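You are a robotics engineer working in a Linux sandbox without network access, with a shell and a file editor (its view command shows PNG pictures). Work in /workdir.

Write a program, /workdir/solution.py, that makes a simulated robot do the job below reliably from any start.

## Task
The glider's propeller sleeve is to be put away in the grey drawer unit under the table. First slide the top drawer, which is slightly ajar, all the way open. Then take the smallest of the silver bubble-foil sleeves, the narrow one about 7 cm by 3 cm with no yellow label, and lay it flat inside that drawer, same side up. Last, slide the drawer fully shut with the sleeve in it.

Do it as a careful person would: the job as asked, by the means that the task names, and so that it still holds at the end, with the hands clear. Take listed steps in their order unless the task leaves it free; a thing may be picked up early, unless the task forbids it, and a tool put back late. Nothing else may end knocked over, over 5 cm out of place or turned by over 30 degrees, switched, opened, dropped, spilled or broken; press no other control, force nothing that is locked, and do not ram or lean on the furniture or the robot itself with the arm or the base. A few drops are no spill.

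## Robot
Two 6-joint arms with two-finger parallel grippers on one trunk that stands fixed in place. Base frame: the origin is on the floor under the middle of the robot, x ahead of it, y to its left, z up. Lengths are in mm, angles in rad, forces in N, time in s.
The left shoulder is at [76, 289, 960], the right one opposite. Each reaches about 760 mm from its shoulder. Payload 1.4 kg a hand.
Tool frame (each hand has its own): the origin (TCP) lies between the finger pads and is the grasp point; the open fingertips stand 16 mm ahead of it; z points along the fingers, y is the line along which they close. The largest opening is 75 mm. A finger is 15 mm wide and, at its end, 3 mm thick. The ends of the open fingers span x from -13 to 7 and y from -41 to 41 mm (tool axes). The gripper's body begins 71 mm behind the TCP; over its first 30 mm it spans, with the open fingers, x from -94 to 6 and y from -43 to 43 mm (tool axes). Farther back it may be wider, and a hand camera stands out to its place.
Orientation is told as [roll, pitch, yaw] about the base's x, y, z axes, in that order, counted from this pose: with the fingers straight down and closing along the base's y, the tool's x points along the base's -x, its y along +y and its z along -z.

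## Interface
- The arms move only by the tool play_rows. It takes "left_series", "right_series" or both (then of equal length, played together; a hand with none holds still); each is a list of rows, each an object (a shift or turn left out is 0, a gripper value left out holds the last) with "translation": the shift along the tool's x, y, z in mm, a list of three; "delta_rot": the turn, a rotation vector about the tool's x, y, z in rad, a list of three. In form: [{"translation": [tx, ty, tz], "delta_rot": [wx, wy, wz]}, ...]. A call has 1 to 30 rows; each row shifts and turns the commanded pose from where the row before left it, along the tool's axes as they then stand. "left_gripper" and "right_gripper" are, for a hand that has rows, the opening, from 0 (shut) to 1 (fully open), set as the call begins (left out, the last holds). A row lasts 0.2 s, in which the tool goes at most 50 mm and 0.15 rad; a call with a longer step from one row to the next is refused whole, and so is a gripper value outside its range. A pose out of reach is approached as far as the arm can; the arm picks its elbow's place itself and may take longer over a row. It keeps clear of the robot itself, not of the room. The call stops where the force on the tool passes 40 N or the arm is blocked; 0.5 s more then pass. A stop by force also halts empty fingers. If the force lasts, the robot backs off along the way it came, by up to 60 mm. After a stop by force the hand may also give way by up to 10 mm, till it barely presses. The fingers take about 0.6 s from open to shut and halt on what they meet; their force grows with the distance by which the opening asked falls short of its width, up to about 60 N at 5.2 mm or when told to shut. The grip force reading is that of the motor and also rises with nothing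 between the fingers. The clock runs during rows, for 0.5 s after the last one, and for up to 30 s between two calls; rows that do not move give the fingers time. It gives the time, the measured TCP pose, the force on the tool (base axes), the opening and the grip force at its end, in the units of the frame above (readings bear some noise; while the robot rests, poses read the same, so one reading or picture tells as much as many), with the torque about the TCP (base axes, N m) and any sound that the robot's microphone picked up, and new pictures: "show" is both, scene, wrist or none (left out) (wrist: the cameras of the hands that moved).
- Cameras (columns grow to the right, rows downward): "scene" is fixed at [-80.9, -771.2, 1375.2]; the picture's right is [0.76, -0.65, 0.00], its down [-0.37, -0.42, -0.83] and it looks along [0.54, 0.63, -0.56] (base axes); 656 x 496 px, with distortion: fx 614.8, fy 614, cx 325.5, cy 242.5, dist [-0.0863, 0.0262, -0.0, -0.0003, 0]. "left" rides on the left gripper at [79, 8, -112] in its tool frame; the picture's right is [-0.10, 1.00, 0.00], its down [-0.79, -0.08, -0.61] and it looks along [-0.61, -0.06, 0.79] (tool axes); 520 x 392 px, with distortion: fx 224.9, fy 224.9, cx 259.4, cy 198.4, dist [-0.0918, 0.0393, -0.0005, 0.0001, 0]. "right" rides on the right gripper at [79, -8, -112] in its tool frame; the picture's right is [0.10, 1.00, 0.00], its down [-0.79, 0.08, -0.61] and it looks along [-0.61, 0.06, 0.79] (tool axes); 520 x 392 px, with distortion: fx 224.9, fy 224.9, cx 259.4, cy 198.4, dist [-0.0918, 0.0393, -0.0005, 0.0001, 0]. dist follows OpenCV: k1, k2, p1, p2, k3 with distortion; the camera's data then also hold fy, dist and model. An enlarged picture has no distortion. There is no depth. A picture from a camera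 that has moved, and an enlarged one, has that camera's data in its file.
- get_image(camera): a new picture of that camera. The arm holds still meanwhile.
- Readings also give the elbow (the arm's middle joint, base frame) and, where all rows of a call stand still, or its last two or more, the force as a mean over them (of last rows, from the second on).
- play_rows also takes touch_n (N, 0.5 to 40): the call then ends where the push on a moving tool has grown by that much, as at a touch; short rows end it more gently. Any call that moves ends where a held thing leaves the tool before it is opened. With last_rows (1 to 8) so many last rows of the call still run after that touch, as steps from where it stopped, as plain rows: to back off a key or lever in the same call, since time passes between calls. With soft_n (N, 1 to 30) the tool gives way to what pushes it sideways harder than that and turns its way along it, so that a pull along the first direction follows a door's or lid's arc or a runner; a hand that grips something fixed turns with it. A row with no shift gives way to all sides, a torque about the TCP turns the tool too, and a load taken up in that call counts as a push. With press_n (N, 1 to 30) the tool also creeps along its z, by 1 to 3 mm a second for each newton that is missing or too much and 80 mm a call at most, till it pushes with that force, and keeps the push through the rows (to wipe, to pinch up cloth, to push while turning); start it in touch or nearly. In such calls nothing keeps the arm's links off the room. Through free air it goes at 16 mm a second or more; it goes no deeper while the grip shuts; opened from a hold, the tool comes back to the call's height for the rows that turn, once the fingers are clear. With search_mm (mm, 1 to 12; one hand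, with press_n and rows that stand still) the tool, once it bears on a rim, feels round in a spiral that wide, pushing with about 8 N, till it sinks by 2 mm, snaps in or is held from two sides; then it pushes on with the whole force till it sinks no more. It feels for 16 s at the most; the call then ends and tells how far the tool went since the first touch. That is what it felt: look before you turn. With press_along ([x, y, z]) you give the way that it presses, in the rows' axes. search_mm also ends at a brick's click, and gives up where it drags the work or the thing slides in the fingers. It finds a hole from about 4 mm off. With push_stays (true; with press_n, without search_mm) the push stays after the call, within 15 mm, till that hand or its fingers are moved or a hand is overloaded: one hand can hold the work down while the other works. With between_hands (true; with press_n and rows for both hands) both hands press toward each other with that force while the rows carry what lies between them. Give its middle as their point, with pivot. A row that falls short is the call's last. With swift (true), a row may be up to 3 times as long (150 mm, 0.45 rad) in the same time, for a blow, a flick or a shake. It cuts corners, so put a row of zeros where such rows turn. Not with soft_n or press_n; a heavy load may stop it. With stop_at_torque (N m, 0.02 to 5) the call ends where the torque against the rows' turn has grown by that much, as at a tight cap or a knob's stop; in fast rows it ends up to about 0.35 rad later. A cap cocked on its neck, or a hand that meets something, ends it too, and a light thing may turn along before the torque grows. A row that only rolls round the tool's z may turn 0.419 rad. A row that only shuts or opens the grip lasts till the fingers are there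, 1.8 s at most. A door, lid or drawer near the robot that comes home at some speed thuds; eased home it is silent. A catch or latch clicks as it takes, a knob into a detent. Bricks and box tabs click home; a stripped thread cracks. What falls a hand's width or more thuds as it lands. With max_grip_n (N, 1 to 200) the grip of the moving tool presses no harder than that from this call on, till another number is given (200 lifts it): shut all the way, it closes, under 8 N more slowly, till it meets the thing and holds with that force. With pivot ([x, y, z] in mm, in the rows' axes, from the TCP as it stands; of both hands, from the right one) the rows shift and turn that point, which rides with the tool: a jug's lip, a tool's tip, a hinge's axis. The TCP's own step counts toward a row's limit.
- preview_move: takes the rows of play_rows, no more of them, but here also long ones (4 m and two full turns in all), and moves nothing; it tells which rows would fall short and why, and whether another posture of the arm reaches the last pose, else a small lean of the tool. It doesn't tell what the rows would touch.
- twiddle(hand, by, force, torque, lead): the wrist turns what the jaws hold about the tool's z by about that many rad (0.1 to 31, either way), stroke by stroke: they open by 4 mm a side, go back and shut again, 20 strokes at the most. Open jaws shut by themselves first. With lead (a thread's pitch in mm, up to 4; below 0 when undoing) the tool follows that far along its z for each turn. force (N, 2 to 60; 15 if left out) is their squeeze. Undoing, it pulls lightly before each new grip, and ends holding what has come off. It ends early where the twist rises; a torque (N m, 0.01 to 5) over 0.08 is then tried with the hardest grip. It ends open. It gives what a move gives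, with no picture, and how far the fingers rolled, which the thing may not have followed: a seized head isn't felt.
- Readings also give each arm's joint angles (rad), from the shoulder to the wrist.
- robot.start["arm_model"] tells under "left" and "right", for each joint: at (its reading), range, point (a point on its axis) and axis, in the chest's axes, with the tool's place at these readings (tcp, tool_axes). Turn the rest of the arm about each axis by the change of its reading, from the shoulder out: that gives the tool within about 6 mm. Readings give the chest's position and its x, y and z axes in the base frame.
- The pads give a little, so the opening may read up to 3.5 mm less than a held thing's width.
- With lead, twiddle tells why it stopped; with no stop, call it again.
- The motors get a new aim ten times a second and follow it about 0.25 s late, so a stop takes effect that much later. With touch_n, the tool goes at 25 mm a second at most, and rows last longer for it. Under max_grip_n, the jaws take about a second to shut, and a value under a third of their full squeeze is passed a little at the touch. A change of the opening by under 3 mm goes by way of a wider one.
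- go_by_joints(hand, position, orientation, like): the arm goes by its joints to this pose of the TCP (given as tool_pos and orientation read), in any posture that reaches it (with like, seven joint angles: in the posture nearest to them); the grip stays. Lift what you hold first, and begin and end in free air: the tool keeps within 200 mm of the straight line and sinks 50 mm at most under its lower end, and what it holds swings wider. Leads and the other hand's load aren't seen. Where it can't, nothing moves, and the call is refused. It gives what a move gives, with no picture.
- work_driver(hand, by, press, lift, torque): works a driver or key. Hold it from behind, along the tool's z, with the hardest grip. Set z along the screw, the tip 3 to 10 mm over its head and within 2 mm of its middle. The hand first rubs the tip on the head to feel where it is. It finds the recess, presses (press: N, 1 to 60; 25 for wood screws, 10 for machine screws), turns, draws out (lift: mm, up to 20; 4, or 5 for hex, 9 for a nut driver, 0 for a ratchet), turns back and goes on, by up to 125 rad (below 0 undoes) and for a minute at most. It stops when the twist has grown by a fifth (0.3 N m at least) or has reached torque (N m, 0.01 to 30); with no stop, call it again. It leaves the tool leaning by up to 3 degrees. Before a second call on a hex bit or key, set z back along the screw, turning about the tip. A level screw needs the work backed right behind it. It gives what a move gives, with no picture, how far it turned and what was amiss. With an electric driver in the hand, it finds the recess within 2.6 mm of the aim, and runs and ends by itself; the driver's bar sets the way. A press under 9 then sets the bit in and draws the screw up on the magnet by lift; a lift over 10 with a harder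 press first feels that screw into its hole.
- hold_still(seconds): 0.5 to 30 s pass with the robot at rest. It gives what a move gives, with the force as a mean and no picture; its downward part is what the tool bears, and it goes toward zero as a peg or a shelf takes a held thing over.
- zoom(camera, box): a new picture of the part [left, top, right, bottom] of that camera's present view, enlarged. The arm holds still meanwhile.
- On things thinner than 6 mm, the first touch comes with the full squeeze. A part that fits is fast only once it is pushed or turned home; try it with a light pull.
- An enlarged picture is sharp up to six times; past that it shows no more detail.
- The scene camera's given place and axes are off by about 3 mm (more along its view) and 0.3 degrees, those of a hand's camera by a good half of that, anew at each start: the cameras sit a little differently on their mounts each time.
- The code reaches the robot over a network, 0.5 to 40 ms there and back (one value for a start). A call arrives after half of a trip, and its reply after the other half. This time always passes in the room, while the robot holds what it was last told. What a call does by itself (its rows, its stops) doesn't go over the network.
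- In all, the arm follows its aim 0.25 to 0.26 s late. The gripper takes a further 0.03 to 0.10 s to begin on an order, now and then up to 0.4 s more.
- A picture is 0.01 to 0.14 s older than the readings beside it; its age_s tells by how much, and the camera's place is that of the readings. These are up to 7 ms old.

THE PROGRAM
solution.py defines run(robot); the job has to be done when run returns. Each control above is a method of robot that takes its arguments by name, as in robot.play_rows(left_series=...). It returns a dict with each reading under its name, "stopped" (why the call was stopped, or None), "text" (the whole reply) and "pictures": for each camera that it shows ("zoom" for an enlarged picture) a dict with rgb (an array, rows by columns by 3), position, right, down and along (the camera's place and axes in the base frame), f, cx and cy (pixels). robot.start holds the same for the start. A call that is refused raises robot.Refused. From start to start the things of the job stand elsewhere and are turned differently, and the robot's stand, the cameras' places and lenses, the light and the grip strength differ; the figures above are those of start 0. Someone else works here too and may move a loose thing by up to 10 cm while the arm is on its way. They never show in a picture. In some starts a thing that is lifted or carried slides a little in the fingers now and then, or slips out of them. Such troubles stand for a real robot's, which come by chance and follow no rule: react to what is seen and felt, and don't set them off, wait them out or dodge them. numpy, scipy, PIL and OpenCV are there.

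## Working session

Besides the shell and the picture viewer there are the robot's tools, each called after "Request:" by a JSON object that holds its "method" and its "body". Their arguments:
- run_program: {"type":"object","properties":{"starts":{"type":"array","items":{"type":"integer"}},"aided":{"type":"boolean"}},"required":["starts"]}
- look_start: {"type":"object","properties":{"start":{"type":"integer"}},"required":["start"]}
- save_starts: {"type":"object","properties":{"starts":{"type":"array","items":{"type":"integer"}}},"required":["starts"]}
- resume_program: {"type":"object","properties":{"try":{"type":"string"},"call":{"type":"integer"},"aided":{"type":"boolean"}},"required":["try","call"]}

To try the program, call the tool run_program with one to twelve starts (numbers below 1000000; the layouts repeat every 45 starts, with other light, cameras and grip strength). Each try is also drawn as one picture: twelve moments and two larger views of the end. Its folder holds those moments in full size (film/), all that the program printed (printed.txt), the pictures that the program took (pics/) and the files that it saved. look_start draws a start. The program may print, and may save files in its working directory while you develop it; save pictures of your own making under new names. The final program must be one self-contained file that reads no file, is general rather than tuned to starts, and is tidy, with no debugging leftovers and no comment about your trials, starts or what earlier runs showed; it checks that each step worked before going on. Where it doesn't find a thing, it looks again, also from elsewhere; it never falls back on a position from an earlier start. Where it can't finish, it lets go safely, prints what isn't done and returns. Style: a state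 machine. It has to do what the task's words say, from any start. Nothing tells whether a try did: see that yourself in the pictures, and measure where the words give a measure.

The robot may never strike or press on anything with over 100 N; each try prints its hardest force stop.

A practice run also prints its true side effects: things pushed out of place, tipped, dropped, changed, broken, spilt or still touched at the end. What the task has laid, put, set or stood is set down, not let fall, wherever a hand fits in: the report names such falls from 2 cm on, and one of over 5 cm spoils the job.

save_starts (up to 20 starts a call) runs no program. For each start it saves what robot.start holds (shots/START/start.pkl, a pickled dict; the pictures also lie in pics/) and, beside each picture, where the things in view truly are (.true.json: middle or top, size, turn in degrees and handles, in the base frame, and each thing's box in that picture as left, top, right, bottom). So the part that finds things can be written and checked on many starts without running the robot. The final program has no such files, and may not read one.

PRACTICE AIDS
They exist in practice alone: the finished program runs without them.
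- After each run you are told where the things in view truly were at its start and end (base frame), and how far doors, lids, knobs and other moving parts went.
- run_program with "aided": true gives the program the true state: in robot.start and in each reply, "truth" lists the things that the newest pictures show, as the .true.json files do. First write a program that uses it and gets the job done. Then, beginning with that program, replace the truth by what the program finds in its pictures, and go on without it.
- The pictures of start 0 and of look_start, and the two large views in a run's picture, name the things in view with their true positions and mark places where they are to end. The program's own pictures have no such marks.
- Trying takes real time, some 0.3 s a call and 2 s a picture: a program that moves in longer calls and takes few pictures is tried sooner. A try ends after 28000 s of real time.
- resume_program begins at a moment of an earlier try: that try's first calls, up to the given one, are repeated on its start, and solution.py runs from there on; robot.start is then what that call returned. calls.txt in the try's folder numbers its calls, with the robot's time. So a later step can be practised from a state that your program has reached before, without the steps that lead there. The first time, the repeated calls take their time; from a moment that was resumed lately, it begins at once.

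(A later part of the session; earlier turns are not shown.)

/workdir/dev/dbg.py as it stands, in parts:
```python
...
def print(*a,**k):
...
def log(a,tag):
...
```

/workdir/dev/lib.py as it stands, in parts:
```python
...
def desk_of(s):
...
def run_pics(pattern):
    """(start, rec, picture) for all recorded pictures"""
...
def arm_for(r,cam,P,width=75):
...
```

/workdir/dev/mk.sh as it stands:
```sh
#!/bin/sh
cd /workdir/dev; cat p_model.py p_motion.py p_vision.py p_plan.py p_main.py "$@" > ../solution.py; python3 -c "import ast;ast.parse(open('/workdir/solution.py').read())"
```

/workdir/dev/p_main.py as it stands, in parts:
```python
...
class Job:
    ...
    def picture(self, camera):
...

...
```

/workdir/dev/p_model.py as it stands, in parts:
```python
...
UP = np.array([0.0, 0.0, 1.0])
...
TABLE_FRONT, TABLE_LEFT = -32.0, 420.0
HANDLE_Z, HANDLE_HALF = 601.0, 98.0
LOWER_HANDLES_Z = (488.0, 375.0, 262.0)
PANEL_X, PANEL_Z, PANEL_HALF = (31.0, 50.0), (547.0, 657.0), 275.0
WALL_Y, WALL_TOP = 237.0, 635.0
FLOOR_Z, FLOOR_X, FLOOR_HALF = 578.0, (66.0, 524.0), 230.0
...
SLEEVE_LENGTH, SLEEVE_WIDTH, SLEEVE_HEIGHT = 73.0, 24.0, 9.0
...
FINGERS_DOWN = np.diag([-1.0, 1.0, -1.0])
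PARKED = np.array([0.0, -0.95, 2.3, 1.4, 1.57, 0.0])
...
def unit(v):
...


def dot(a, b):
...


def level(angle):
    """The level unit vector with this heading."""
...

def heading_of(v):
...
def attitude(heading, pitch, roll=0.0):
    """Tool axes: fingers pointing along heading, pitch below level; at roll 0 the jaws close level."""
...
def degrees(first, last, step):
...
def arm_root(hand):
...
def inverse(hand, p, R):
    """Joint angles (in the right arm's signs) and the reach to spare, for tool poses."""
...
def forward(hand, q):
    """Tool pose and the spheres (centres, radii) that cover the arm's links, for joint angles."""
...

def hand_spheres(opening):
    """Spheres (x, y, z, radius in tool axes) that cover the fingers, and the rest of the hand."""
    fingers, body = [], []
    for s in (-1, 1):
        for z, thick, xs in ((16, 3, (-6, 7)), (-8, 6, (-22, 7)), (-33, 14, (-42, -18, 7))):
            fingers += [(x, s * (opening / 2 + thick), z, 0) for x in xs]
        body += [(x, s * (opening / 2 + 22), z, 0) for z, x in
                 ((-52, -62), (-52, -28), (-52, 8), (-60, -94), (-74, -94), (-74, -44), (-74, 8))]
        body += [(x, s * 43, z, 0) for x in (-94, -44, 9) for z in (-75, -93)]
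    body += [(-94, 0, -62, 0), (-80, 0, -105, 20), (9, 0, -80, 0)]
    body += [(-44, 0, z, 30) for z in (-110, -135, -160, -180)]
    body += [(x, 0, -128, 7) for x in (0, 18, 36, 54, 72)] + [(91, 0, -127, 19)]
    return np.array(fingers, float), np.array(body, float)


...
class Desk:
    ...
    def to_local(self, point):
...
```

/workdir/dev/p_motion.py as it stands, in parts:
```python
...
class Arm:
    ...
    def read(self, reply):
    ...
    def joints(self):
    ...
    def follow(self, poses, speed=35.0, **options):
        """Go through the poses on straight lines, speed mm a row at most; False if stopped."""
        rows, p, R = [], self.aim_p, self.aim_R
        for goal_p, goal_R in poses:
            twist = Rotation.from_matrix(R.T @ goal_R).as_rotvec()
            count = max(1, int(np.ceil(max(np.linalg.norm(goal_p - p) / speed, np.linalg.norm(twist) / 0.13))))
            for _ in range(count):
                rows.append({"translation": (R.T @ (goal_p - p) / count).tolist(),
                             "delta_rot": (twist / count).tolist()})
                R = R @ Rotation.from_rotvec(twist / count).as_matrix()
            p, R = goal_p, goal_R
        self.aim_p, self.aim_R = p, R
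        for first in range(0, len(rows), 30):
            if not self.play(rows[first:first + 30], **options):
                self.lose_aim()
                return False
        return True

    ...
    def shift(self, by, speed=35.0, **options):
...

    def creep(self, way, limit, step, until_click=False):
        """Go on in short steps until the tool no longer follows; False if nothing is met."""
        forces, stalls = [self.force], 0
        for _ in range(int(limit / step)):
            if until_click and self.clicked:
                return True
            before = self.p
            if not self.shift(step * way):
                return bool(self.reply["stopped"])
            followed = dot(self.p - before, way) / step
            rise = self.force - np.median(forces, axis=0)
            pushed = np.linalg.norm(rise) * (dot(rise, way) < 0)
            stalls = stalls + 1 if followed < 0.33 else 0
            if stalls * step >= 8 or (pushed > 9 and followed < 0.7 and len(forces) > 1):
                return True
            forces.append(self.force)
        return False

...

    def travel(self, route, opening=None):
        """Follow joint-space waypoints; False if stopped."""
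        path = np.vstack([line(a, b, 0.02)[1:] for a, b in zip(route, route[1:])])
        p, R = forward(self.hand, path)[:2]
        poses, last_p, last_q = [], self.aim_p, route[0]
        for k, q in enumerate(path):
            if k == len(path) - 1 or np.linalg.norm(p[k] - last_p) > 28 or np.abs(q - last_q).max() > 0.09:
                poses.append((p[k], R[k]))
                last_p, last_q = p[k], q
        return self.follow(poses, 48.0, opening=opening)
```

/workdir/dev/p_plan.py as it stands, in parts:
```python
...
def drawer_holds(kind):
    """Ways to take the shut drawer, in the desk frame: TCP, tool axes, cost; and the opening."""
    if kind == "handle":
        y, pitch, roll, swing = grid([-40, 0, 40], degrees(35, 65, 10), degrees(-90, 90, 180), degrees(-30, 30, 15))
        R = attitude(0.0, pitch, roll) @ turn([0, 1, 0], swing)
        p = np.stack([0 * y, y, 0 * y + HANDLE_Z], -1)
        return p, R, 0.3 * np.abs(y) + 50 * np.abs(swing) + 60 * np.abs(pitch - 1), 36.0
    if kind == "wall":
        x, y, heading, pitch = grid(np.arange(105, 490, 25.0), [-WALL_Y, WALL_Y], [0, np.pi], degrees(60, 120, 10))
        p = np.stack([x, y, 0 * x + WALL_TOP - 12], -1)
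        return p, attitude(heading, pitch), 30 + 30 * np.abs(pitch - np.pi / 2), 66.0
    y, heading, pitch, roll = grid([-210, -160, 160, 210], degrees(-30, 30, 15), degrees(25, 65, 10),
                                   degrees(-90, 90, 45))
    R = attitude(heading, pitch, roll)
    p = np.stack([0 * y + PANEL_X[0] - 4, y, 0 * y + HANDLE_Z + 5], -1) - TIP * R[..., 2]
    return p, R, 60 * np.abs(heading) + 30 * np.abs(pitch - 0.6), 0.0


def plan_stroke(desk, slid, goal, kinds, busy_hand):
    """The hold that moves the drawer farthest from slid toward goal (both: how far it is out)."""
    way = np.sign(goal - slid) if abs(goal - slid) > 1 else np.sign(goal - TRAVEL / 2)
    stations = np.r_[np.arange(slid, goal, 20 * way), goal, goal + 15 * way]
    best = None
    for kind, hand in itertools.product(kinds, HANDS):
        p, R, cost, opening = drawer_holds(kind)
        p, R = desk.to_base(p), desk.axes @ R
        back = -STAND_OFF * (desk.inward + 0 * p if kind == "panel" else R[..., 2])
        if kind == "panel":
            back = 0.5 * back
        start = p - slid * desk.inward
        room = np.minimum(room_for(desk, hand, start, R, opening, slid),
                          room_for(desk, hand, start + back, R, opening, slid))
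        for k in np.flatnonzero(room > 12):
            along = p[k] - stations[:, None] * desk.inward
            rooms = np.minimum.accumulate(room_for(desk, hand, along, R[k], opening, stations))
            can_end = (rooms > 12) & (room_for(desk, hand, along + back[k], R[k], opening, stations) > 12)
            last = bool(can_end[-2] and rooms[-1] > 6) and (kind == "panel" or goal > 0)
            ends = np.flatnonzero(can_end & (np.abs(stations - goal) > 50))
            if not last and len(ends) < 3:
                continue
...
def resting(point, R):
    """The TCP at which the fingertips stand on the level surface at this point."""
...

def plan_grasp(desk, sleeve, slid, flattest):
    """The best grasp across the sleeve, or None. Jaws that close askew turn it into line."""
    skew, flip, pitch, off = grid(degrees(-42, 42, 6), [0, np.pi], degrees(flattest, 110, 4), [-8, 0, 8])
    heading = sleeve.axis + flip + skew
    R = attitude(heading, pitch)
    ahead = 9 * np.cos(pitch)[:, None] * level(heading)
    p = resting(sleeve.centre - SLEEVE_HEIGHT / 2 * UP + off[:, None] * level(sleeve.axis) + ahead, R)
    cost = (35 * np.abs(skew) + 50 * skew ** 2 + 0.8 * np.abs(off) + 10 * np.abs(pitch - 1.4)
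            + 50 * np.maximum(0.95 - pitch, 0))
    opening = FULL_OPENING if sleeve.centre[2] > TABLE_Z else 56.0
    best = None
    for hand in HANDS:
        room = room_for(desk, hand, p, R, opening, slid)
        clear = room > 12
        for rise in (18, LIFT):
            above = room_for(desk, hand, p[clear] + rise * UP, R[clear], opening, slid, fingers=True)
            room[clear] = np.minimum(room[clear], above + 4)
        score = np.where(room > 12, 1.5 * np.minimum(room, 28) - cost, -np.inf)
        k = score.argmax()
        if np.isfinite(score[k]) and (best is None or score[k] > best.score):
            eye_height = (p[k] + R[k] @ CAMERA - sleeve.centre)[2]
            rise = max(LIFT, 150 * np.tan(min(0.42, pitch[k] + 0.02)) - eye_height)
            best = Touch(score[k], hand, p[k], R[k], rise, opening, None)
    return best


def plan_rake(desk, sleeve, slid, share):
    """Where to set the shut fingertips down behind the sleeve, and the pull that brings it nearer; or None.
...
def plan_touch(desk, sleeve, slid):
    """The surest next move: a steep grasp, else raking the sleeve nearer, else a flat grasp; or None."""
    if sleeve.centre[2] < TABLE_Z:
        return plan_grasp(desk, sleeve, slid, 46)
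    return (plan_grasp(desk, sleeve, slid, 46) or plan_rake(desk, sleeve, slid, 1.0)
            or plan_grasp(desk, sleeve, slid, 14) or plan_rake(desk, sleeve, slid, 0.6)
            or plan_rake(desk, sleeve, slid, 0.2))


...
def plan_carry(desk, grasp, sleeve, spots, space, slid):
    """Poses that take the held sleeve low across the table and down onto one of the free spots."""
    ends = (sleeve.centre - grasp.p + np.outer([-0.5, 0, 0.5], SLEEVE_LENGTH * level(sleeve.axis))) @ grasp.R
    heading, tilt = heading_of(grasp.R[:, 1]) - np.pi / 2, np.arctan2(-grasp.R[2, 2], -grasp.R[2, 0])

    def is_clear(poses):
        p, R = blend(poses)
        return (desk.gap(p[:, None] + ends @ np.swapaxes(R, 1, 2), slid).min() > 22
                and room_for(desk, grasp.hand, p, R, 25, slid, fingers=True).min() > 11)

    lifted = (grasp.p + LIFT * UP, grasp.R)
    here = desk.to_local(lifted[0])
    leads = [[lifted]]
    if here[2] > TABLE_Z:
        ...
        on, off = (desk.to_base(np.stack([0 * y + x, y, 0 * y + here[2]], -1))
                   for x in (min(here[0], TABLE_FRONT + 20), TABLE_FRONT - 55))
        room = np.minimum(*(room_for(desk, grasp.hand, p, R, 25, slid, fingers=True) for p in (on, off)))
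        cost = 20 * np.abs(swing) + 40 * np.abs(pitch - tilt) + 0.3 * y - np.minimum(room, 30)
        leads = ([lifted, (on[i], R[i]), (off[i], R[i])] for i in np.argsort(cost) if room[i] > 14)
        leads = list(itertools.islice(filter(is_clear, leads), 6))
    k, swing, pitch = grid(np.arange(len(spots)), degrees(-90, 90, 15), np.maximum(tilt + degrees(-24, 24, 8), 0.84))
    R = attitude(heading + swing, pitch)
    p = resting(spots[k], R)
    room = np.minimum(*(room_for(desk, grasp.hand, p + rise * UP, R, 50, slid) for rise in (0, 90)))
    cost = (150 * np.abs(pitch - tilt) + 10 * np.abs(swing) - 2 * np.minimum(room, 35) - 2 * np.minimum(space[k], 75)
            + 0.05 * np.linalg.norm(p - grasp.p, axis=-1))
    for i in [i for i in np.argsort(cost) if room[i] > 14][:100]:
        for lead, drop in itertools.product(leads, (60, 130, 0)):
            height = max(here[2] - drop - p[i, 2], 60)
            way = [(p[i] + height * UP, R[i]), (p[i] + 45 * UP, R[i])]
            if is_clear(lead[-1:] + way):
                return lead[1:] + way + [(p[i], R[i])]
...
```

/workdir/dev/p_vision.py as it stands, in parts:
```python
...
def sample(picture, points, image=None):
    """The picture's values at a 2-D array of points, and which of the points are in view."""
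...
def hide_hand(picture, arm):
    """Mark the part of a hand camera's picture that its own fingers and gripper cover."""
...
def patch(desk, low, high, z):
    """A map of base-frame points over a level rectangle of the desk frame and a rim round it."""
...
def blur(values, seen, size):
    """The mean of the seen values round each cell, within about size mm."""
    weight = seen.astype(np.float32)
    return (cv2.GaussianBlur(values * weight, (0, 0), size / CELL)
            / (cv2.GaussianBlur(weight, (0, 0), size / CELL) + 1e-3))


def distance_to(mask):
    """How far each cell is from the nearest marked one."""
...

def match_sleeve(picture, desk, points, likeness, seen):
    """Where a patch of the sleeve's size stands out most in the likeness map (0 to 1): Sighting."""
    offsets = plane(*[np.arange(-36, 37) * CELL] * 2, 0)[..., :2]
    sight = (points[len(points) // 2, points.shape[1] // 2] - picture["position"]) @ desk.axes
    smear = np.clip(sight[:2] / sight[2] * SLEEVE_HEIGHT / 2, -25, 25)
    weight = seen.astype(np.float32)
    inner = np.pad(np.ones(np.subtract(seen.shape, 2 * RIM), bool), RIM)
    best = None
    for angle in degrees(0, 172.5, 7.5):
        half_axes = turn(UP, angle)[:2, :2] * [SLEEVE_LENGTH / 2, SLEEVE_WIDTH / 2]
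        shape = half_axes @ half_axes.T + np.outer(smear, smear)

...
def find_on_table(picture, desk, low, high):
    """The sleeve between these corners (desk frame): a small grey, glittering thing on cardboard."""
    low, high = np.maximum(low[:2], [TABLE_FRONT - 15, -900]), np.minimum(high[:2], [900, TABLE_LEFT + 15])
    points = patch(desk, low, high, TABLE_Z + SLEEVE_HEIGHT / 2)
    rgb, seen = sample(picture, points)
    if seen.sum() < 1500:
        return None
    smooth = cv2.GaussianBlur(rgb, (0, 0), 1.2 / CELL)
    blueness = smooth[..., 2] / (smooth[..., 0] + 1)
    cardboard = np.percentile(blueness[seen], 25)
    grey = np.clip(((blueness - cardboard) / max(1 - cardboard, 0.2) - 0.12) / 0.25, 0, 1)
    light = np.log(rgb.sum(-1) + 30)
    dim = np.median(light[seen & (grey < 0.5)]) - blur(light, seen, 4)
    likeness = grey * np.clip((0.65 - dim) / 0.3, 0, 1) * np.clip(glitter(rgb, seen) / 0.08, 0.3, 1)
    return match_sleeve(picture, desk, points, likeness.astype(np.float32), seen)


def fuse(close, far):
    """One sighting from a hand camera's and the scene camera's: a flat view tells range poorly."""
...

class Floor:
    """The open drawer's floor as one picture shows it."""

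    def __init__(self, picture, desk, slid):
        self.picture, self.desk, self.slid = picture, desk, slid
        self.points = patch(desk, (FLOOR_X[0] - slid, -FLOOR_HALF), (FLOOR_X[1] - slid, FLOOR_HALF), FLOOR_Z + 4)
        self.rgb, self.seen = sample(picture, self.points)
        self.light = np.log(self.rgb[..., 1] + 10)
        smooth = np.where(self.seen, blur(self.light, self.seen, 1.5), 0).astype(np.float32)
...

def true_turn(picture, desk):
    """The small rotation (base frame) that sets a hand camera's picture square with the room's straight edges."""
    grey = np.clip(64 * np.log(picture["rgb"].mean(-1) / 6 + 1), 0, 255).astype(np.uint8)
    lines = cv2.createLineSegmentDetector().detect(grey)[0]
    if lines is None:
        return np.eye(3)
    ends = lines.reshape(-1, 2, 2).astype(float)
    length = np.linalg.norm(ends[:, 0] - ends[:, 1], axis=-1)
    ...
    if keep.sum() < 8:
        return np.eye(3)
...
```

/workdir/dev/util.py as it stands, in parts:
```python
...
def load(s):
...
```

View /tmp/a.png

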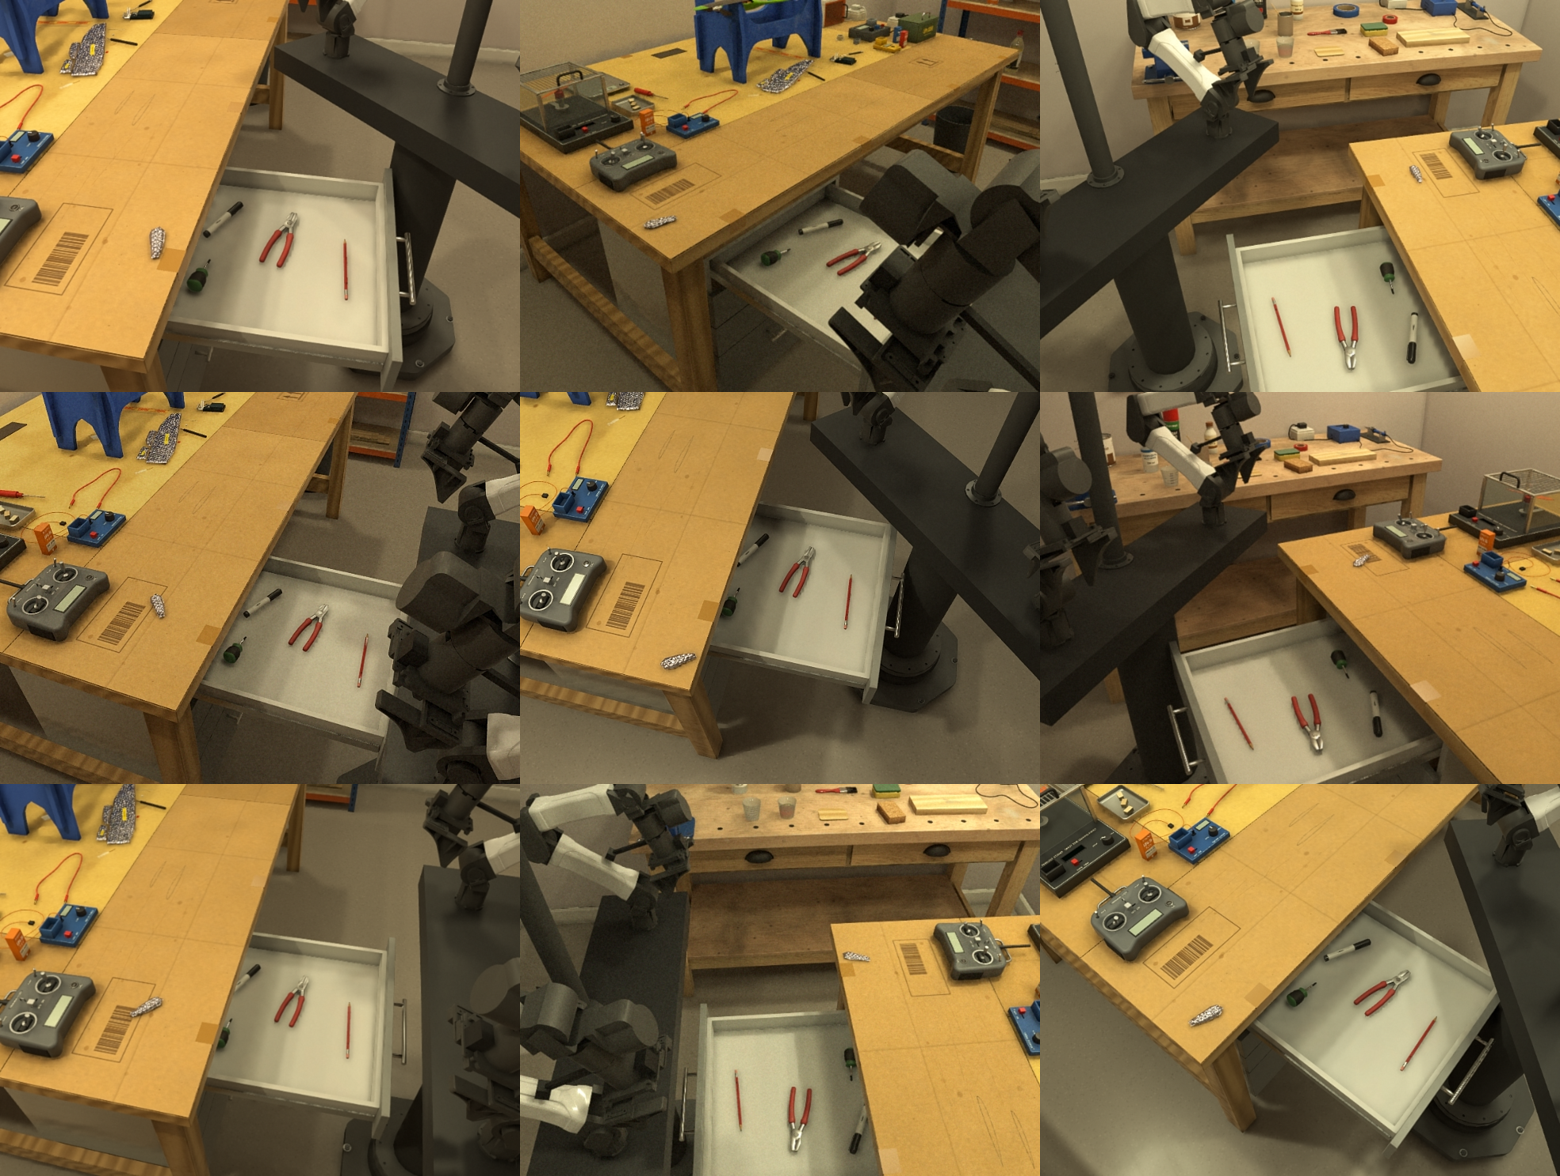

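```bash
cd /workdir/runs; for d in 019* 022*; do echo -n "$d: "; awk '/^== (open|shut)_drawer|^== inspect/{s=$4; n=1} /plan_stroke/{k=$2" p"$9} /pic .*(hold_|inspect)/{if(n){printf "%s/%s [%s] ", s, $NF, k}; n=0; k=""}' $d/log.txt; echo; done; cd ../dev; python3 - <<'E'
from lib import *
for s in (7,29,30,42,0,3,17,6):
    desk,_,_=desk_of(s); print(s,desk.origin,np.degrees(desk.yaw),desk.to_local([0,0,0]))
import collections
print(collections.Counter((tuple(desk_of(s)[0].origin.round(-1)[:2]),round(np.degrees(desk_of(s)[0].yaw))) for s in range(45)))
E
```

```text
019_start36: 40/40.0 [handle p55] 191/184.9 [wall p60] 354/343.6 [wall p90] 451/435.9 [wall p90] 445/436.0 [] 
019_start6: 40/40.0 [handle p55] 320/316.7 [wall p60] 445/445.0 [] 
019_start9: 40/40.0 [handle p55] 207/205.0 [wall p60] 355/347.9 [wall p80] 451/445.0 [wall p90] 445/445.0 [] 445/433.3 [wall p60] 
022_start17: 40/40.0 [handle p34] 441/445.0 [] 
022_start2: 40/40.0 [handle p55] 287/281.4 [wall p80] 451/445.0 [wall p90] 445/445.0 [] 
022_start20: 40/40.0 [handle p55] 282/278.5 [wall p60] 445/445.0 [] 
022_start36: 40/40.0 [handle p55] 188/182.4 [wall p60] 353/313.2 [wall p70] 451/422.5 [wall p90] 445/422.6 [] 445/422.4 [wall p60] 336/314.4 [wall p60] 336/314.2 [wall p60] 
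022_start41: 40/40.0 [handle p55] 207/201.5 [wall p60] 354/343.7 [wall p80] 451/439.9 [wall p90] 445/439.9 [] 
022_start6: 40/40.0 [handle p55] 320/316.1 [wall p60] 445/445.0 [] 
7 [553.3  72.3   0. ] 45.0 [-442.3  340.1    0. ]
29 [553.3  72.3   0. ] 45.0 [-442.3  340.1    0. ]
30 [553.3  72.3   0. ] 45.0 [-442.3  340.1    0. ]
42 [553.3  72.3   0. ] 45.0 [-442.3  340.1    0. ]
0 [ 642. -140.    0.] 0.0 [-642.  140.    0.]
3 [659.3 249.3   0. ] 45.0 [-642.5  289.9    0. ]
17 [ 567.3 -128.3    0. ] -45.0 [-491.8 -310.4    0. ]
6 [ 496.3 -270.3    0. ] -45.0 [-542.  -159.8    0. ]
Counter({((np.float64(590.0), np.float64(-90.0)), 0): 11, ((np.float64(500.0), np.float64(-200.0)), -45): 6, ((np.float64(550.0), np.float64(70.0)), 45): 4, ((np.float64(590.0), np.float64(250.0)), 45): 4, ((np.float64(640.0), np.float64(-140.0)), 0): 3, ((np.float64(690.0), np.float64(-190.0)), 0): 2, ((np.float64(660.0), np.float64(250.0)), 45): 2, ((np.float64(620.0), np.float64(210.0)), 45): 2, ((np.float64(590.0), np.float64(180.0)), 45): 2, ((np.float64(640.0), np.float64(-40.0)), 0): 2, ((np.float64(500.0), np.float64(-270.0)), -45): 1, ((np.float64(640.0), np.float64(60.0)), 0): 1, ((np.float64(570.0), np.float64(-130.0)), -45): 1, ((np.float64(550.0), np.float64(210.0)), 45): 1, ((np.float64(590.0), np.float64(-240.0)), 0): 1, ((np.float64(540.0), np.float64(-140.0)), 0): 1, ((np.float64(550.0), np.float64(140.0)), 45): 1})
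```

```bash
cd /workdir/dev; cat t_turn.py; cat > /tmp/q.py <<'E'
import sys; sys.path.insert(0,'/workdir/dev')
from lib import *
np.set_printoptions(precision=1,suppress=True,linewidth=200)
last=None
for s,r,c,P,fn in run_pics('022*'):
    if c=='scene' or not (r['tag'].startswith(('hold','insp','lay','search'))): continue
    desk=desk_of(s)[0]; A=arm_for(r,c,P); Q=hide_hand(P,A)
    T=true_turn(Q,desk)
    print(s,r['n'],r['tag'],c,'tool-frame',Rotation.from_matrix(T).as_rotvec()@A.R*57.3,'pitch %.0f'%np.degrees(np.arcsin(-A.R[2,2])))
E
python3 /tmp/q.py
```

```text
from lib import *
import sys,time
D=[]
for s,r,c,P,fn in run_pics(sys.argv[1]):
    if c=='scene' or r['tag'] not in ('approach','touch_down','rake','drag','pick_up','look'): continue
    t=r['truth'].get('padded propeller sleeve')
    if not t or t['tilt']>10 or t['centre'][2]<800: continue
    desk=desk_of(s)[0]; A=arm_for(r,c,P); P=hide_hand(P,A); t0=time.time()
    T=true_turn(P,desk); w=Rotation.from_matrix(T).as_rotvec(); dt=time.time()-t0
    cen=np.array(t['centre']); l=desk.to_local(cen)
    a=find_on_table(P,desk,l-70,l+70)
    Q=dict(P,position=A.p+T@(P['position']-A.p),**{k:T@P[k] for k in ('right','down','along')})
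    b=find_on_table(Q,desk,l-70,l+70)
    f=lambda x:'None' if x is None else f'{x.score:.2f} {(x.centre-cen)[:2].round()} {np.degrees(wrap(x.axis-np.radians(t["yaw"]+15),np.pi)):.0f}'
    print(s,r['n'],r['tag'][:5],c[0],f'p{np.degrees(np.arcsin(-A.R[2,2])):.0f} r{np.degrees(np.arctan2(A.R[2,1],-A.R[2,0])):.0f}','w_tool',np.degrees(w@A.R),'|',f(a),'|',f(b))
17 5 hold_handle left tool-frame [-1.7 -1.7  1.6] pitch 34
17 25 inspect_drawer left tool-frame [-2.3  0.5  2.5] pitch 89
17 75 lay_down right tool-frame [4.7 0.9 6. ] pitch 49
2 5 hold_handle right tool-frame [2.2 0.8 2.7] pitch 55
2 15 hold_wall right tool-frame [ 1.4 -1.5  2.5] pitch 80
2 44 hold_wall right tool-frame [-3.6 -1.8  2.3] pitch 90
2 55 inspect_drawer right tool-frame [ 1.1 -2.6  2.3] pitch 89
2 96 search_drawer left tool-frame [ 0.3  0.7 -2. ] pitch 60
2 118 lay_down right tool-frame [ 1.  -2.   2.3] pitch 62
20 5 hold_handle right tool-frame [ 0.1 -0.2  0.1] pitch 56
20 16 hold_wall left tool-frame [0.3 2.9 0.5] pitch 60
20 43 inspect_drawer left tool-frame [-0.9  3.   1.3] pitch 89
36 5 hold_handle right tool-frame [-2.3  2.6  3.2] pitch 55
36 14 hold_wall right tool-frame [0.4 3.2 4.7] pitch 60
36 23 hold_wall right tool-frame [0.4 3.3 5.2] pitch 69
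36 52 hold_wall right tool-frame [-9.9  2.8  4.6] pitch 89
36 63 inspect_drawer right tool-frame [2.7 2.8 4.7] pitch 89
36 98 lay_down left tool-frame [0.8 1.3 0.1] pitch 48
36 100 hold_wall left tool-frame [ 1.9 -0.5  0.9] pitch 61
36 109 hold_wall left tool-frame [ 1.7 -0.5  0.4] pitch 61
36 115 hold_wall left tool-frame [ 1.8 -0.6  0.6] pitch 60
41 5 hold_handle right tool-frame [-1.6  1.7 -0.6] pitch 55
41 14 hold_wall right tool-frame [-0.2  1.6  0.7] pitch 59
41 23 hold_wall right tool-frame [-9.   1.8  2.3] pitch 80
41 52 hold_wall right tool-frame [-1.   1.5  0.8] pitch 89
41 63 inspect_drawer right tool-frame [1.2 1.4 1. ] pitch 89
6 5 hold_handle right tool-frame [ 1.2 -0.2  4.2] pitch 55
6 18 hold_wall left tool-frame [ 0.6  0.8 -1.7] pitch 60
6 44 inspect_drawer left tool-frame [ 0.1  1.3 -1.8] pitch 80
```

```bash
cd /workdir/dev; cat t_plan.py; python3 - <<'E'
from lib import *
d,R,o,S,T=load(0); print(S)
E
time python3 t_plan.py 2>&1 | tail -50 | cut -c1-170
```

```text
from lib import *
import time,sys
from multiprocessing import Pool
pr=lambda R:f'p{np.degrees(np.arcsin(-R[2,2])):.0f} r{np.degrees(np.arctan2(R[2,1],-R[2,0])):.0f}'
def one(s):
    desk,c,ax=desk_of(s); sl=Sighting(1,c,ax,None); t0=time.time(); out=f'{s} '
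    slid=427 if s in (7,29,30,42) else 445
    x,y=grid(np.arange(120,330,21.),[130,150,170]); spots=desk.to_base(np.stack([x-slid,y,0*x+FLOOR_Z],-1))
    for n in range(4):
        g=plan_touch(desk,sl,slid)
        if g is None: return out+'NONE'
        if g.pull is None: break
        out+=f'rake {g.hand[0]} {pr(g.R)} beyond {np.linalg.norm((g.p+16*g.R[:,2]-sl.centre)[:2]):.0f} pull {(g.pull@desk.axes)[:2].round()} | '
        sl=sl._replace(centre=sl.centre+g.pull-8*unit(g.pull))
    else: return out+'LOOP'
    out+=f'grasp {g.hand[0]} {pr(g.R)} skew {np.degrees(wrap(heading_of(g.R[:,2])-ax,np.pi)):.0f} rise {g.rise:.0f} '
    w=plan_carry(desk,g,sl,spots,0*x+70,slid)
    out+=' NO CARRY' if w is None else f'lay {(desk.to_local(w[-1][0])+[slid,0,0])[:2].round()} {pr(w[-1][1])}'
    return out+f' {time.time()-t0:.1f}s'
if __name__=='__main__':
  with Pool(2) as P:
    for o in P.map(one,[0,1,2,4,5,6,8,11,15,17,20,21,26,28,32,33,35,36,37,39,41,43]): print(o)
{'name': 'padded propeller sleeve', 'centre': [661.0, 233.0, 804.0], 'size': [73.0, 32.0, 9.0], 'yaw': -7.0, 'tilt': 0, 'foot_top_z': [800.0, 809.0], 'box': [268, 135, 294, 147]}
0 grasp l p54 r0 skew 0 rise 42 lay [300. 149.] p54 r0 0.4s
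1 rake r p40 r-90 beyond 30 pull [ -28. -104.] | grasp r p46 r0 skew -0 rise 42 lay [299. 128.] p48 r0 0.5s
2 rake l p34 r90 beyond 28 pull [-37.  10.] | rake l p28 r0 beyond 33 pull [-38.   0.] | grasp l p22 r0 skew -30 rise 87 lay [277. 148.] p48 r0 0.4s
4 rake l p28 r-75 beyond 31 pull [  -0. -168.] | grasp r p46 r0 skew 12 rise 42 lay [299. 165.] p48 r0 0.4s
5 grasp l p46 r0 skew 6 rise 42 lay [299. 132.] p48 r0 0.5s
6 grasp r p14 r0 skew 18 rise 84 lay [302. 162.] p48 r0 0.5s
8 rake l p40 r-90 beyond 35 pull [-56.  15.] | grasp l p46 r0 skew 24 rise 42 lay [298. 132.] p48 r0 0.9s
11 grasp r p46 r0 skew 0 rise 42 lay [311. 160.] p48 r0 0.4s
15 rake l p34 r-90 beyond 35 pull [-68. -39.] | grasp l p46 r0 skew 12 rise 42 lay [277. 131.] p48 r0 0.4s
17 rake l p28 r-75 beyond 51 pull [  -0. -168.] | grasp r p54 r0 skew 0 rise 42 lay [225. 121.] p54 r0 0.3s
20 grasp l p14 r0 skew -36 rise 84 lay [300. 164.] p48 r0 0.5s
21 rake l p40 r-90 beyond 29 pull [-68.   0.] | grasp l p46 r0 skew 18 rise 42 lay [298. 131.] p48 r0 0.9s
26 rake l p40 r90 beyond 31 pull [-83.  83.] | grasp l p50 r0 skew 0 rise 42 lay [278. 147.] p50 r0 1.0s
28 grasp l p46 r0 skew -12 rise 42 lay [298. 149.] p48 r0 0.4s
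32 grasp l p46 r0 skew 6 rise 42 lay [299. 132.] p48 r0 0.5s
33 rake l p40 r90 beyond 34 pull [-74. 128.] | grasp l p58 r0 skew 0 rise 42 lay [301. 149.] p58 r0 1.1s
35 rake r p34 r-90 beyond 37 pull [ 76. -76.] | rake r p34 r90 beyond 48 pull [-83. -83.] | grasp r p58 r0 skew 0 rise 42 lay [307. 142.] p58 r0 0.8s
36 rake l p40 r75 beyond 29 pull [-94.  54.] | grasp l p50 r0 skew -12 rise 42 lay [301. 164.] p50 r0 0.8s
37 grasp l p46 r0 skew 0 rise 42 lay [298. 132.] p48 r0 0.4s
39 grasp l p46 r0 skew 0 rise 42 lay [299. 132.] p48 r0 0.5s
41 grasp l p46 r0 skew 36 rise 42 lay [299. 133.] p48 r0 0.5s
43 grasp l p46 r0 skew 0 rise 42 lay [299. 146.] p48 r0 0.4s
real	0m6.692s
user	0m12.396s
sys	0m0.617s
```

```bash
cd /workdir/dev; python3 - <<'E'
import re
def sub(f,a,b,cnt=1):
    s=open(f).read(); assert s.count(a)>=1,(f,a); open(f,'w').write(s.replace(a,b) if cnt==0 else s.replace(a,b,cnt))
sub('p_model.py','LOWER_HANDLES_Z = (488.0, 375.0, 262.0)\n','')
sub('p_model.py','''def hand_spheres(opening):''','''def within_reach(hand, p, R):
    """The TCP p, drawn toward the shoulder if the arm would have to stretch out straight for it."""
    q, slack = inverse(hand, p, R)
    wrist = forward(hand, q)[2][12]
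    return p + max(2.5 - slack, 0) * unit(arm_root(hand) - wrist)


def hand_spheres(opening):''')
s=open('p_motion.py').read()
a=s.index('    def creep('); b=s.index('    def travel(')
s=s[:a]+'''    def creep(self, way, limit, step, lead=0, force=9, until_click=False):
        """Go on in short steps until the tool is held up; False if nothing is met.

        It counts as held up once it stands while its aim is lead mm ahead, or the force has risen so far.
        """
        forces, stalls = [self.force], 0
        for _ in range(int(limit / step)):
            before = self.p
            if not self.shift(step * way):
                return bool(self.reply["stopped"])
            followed = dot(self.p - before, way) / step
            rise = self.force - np.median(forces, axis=0)
            pushed = np.linalg.norm(rise) * (dot(rise, way) < 0)
            stalls = stalls + 1 if followed < 0.33 else 0
            if ((stalls * step >= 8 and (not lead or dot(self.aim_p - self.p, way) > lead))
                    or (pushed > force and followed < 0.7 and len(forces) > 1) or (until_click and self.clicked)):
                return True
            forces.append(self.force)
        return False

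    def restate_aim(self):
        """After a stop, tell the arm the pose it stands in, so that rows count from a known one."""
        here = self.joints()
        for share in (0, 0.02, 0.06):
            if self.aim_known:
                return
            p, R = forward(self.hand, here + share * (PARKED - here))[:2]
            p, angles = within_reach(self.hand, p, R), Rotation.from_matrix(R @ FINGERS_DOWN).as_euler("xyz")
            with contextlib.suppress(self.robot.Refused):
                self.read(self.robot.go_by_joints(hand=self.hand, position=p.tolist(), orientation=angles.tolist()))
                self.aim_p, self.aim_R, self.aim_known = p, R, True

'''+s[b:]
s=s.replace('''        for goal_p, goal_R in poses:
            twist''','''        for goal_p, goal_R in poses:
            goal_p = within_reach(self.hand, goal_p, goal_R)
            twist''')
open('p_motion.py','w').write(s)

s=open('p_vision.py').read()
a=s.index('class Floor:'); b=s.index('def true_turn(')
s=s[:a]+'''def floor_map(picture, desk, low, high):
    """The drawer's floor between these corners: points, which are seen, brightness, and dark things on it."""
    points = patch(desk, low, high, FLOOR_Z + 4)
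    rgb, seen = sample(picture, points)
    light = np.log(rgb[..., 1] + 10)
    smooth = np.where(seen, blur(light, seen, 1.5), 0).astype(np.float32)
    disc = cv2.getStructuringElement(cv2.MORPH_ELLIPSE, (31, 31))
    return points, seen, light, cv2.morphologyEx(smooth, cv2.MORPH_BLACKHAT, disc) * seen


def find_free_spots(picture, desk, slid):
    """Points of the open drawer's floor with room for the sleeve, and how much room each has."""
    points, seen, light, dark = floor_map(picture, desk, (FLOOR_X[0] - slid, -FLOOR_HALF), (0, FLOOR_HALF))
    local = desk.to_local(points)
    inside = (np.abs(local[..., 1]) < FLOOR_HALF) & (local[..., 0] > FLOOR_X[0] - slid)
    white = light > np.percentile(light * seen, 95) - 1.2
    room = np.minimum(distance_to(~inside | (dark > 0.35)), 1.4 * distance_to(~(seen & white)))
    free = ((room > 52) & (local[..., 0] < TABLE_FRONT - 85))[::14, ::14]
    return points[::14, ::14][free] - 4 * UP, room[::14, ::14][free]


def find_in_drawer(picture, desk, low, high):
    """The sleeve between these corners (desk frame) with its bubbles up: a patch that is speckled every way."""
    points, seen, light, dark = floor_map(picture, desk, low, high)
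    along_x, along_y = np.gradient(light)
    xx, xy, yy = (blur(a, seen, 4) for a in (along_x ** 2, along_x * along_y, along_y ** 2))
    speckle = np.sqrt(np.maximum((xx + yy) / 2 - np.hypot((xx - yy) / 2, xy), 0))
    likeness = np.clip((speckle - 0.02) / 0.02, 0, 1) * np.clip(blur(dark, seen, 4) / 0.2, 0, 1)
    return match_sleeve(picture, desk, points, likeness, seen)


'''+s[b:]+'''

def straighten(picture, desk, tcp):
    """A hand camera's picture with the hand's true attitude instead of the one read from the motors."""
    rotation = true_turn(picture, desk)
    axes = {name: rotation @ picture[name] for name in ("right", "down", "along")}
    return dict(picture, position=tcp + rotation @ (picture["position"] - tcp), turned=rotation, **axes)
'''
s=s.replace('''    weight = seen.astype(np.float32)
    inner =''','''    weight, likeness = seen.astype(np.float32), likeness.astype(np.float32)
    inner =''').replace('likeness.astype(np.float32), seen)\n\n\ndef fuse','likeness, seen)\n\n\ndef fuse')
open('p_vision.py','w').write(s)

sub('p_plan.py','np.arange(105, 490, 25.0)','np.arange(130, 490, 25.0)')
sub('p_plan.py','WALL_TOP - 12], -1)\n        return p, attitude(heading, pitch), 30 + 30 * np.abs(pitch - np.pi / 2), 66.0','WALL_TOP - 15], -1)\n        return p, attitude(heading, pitch), 30 + 30 * np.abs(pitch - np.pi / 2) + 1.2 * np.maximum(175 - x, 0), 66.0')
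sub('p_plan.py','def plan_stroke(desk, slid, goal, kinds, busy_hand):\n    """The hold that moves the drawer farthest from slid toward goal (both: how far it is out)."""','def plan_stroke(desk, slid, goal, kinds, busy_hand, missed):\n    """The hold that moves the drawer farthest from slid toward goal (both: how far it is out).\n\n    Places where the hand has missed its hold are shunned.\n    """')
sub('p_plan.py','''        start = p - slid * desk.inward
''','''        start = p - slid * desk.inward
        cost = cost + sum(100 * (np.linalg.norm(start - place, axis=-1) < 35) for place in missed)
''')
sub('p_plan.py','degrees(flattest, 110, 4), [-8, 0, 8])','degrees(flattest, 110, 4), offsets)')
sub('p_plan.py','def plan_grasp(desk, sleeve, slid, flattest):','def plan_grasp(desk, sleeve, slid, flattest, offsets=(-8, 0, 8)):')
sub('p_plan.py','''            or plan_rake(desk, sleeve, slid, 0.2))''','''            or plan_grasp(desk, sleeve, slid, 10, (-26, -17, 17, 26)) or plan_rake(desk, sleeve, slid, 0.2))''')
sub('p_plan.py','''    ends = (sleeve.centre - grasp.p + np.outer([-0.5, 0, 0.5], SLEEVE_LENGTH * level(sleeve.axis))) @ grasp.R
    heading, tilt = heading_of(grasp.R[:, 1]) - np.pi / 2, np.arctan2(-grasp.R[2, 2], -grasp.R[2, 0])
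''','''    heading, tilt = heading_of(grasp.R[:, 1]) - np.pi / 2, np.arctan2(-grasp.R[2, 2], -grasp.R[2, 0])
    ends = (sleeve.centre - grasp.p + np.outer([-0.5, 0, 0.5], SLEEVE_LENGTH * level(heading))) @ grasp.R * [1, 0, 1]
''')
sub('p_plan.py','''    p = resting(spots[k], R)
    room''','''    p = resting(spots[k], R) * UP + (spots[k] - R @ ends[1]) * (1 - UP)
    room''')
E
cat > t_stroke.py <<'E'
from lib import *
from multiprocessing import Pool
def one(s):
    desk=desk_of(s)[0]; out=f'{s} '; slid=40.; hand=None
    for goal,kinds in ((445.,('handle','wall')),(0.,('panel','wall'))):
        for n in range(6):
            try: k=plan_stroke(desk,slid,goal,kinds,hand,[])
            except Trouble: out+='FAIL '; break
            out+=f'{k.kind[0]}{k.hand[0]}'+(f'x{desk.to_local(k.p)[0]+slid:.0f}' if k.kind=='wall' else '')+f'>{k.end:.0f} '
            slid=k.end; hand=k.hand
            if k.last: break
            slid-=12*(1 if goal else -1)
        slid=427. if s in (7,29,30,42) else 445.; out+='| '
    return out
if __name__=='__main__':
    seen={}
    for s in range(45): d=desk_of(s)[0]; seen.setdefault((tuple(d.origin.round(-1)),round(d.yaw,1)),s)
    with Pool(2) as P:
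        for o in P.map(one,list(seen.values())): print(o)
E
python3 t_stroke.py
```

```text
0 hr>260 wrx130>445 | wrx130>225 pl>0 | 
1 hr>300 wlx130>445 | pl>65 pr>0 | 
2 hr>300 wrx155>445 | pr>65 pr>0 | 
3 hl>445 | pl>85 pl>0 | 
5 hr>220 hl>268 wlx130>376 wlx180>445 | wlx230>325 pr>217 pr>69 pl>0 | 
6 hr>340 wlx130>445 | pl>85 pr>0 | 
7 hr>445 | pr>67 pr>0 | 
10 hl>380 wlx255>445 | pr>145 pl>0 | 
13 hl>260 wlx130>445 | wlx130>225 pr>0 | 
14 hl>445 | pr>145 pl>0 | 
17 hl>445 | pl>65 pr>0 | 
19 hl>360 wrx130>445 | pr>105 pl>0 | 
25 hl>360 wlx255>445 | pr>105 pl>0 | 
26 hr>200 hr>248 wrx155>445 | pr>65 pr>0 | 
31 hr>260 wrx130>445 | wrx130>225 pl>0 | 
32 hr>160 hr>208 FAIL | pr>285 wrx130>217 pr>69 pr>0 | 
44 hr>445 | pr>65 pl>0 | 
```

```bash
cd /workdir/dev; sed -i 's/np.arange(130, 490, 25.0)/np.arange(105, 490, 25.0)/; s/1.2 \* np.maximum(175 - x, 0), 66.0/np.maximum(180 - x, 0) ** 2 \/ 40, 66.0/' p_plan.py; python3 t_stroke.py
```

```text
0 hr>260 wrx130>445 | wrx130>225 pl>0 | 
1 hr>300 wlx130>445 | pl>65 pr>0 | 
2 hr>300 wrx155>445 | pr>65 pr>0 | 
3 hl>445 | pl>85 pl>0 | 
5 hr>220 hl>268 wlx130>376 wlx180>445 | wlx230>325 pr>217 pr>69 pl>0 | 
6 hr>340 wlx130>445 | pl>85 pr>0 | 
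7 hr>445 | pr>67 pr>0 | 
10 hl>380 wlx255>445 | pr>145 pl>0 | 
13 hl>260 wlx130>445 | wlx130>225 pr>0 | 
14 hl>445 | pr>145 pl>0 | 
17 hl>445 | pl>65 pr>0 | 
19 hl>360 wrx130>445 | pr>105 pl>0 | 
25 hl>360 wlx255>445 | pr>105 pl>0 | 
26 hr>200 hr>248 wrx155>445 | pr>65 pr>0 | 
31 hr>260 wrx130>445 | wrx130>225 pl>0 | 
32 hr>160 hr>208 wrx105>336 wrx230>445 | pr>285 wrx155>237 pr>69 pr>0 | 
44 hr>445 | pr>65 pl>0 | 
```

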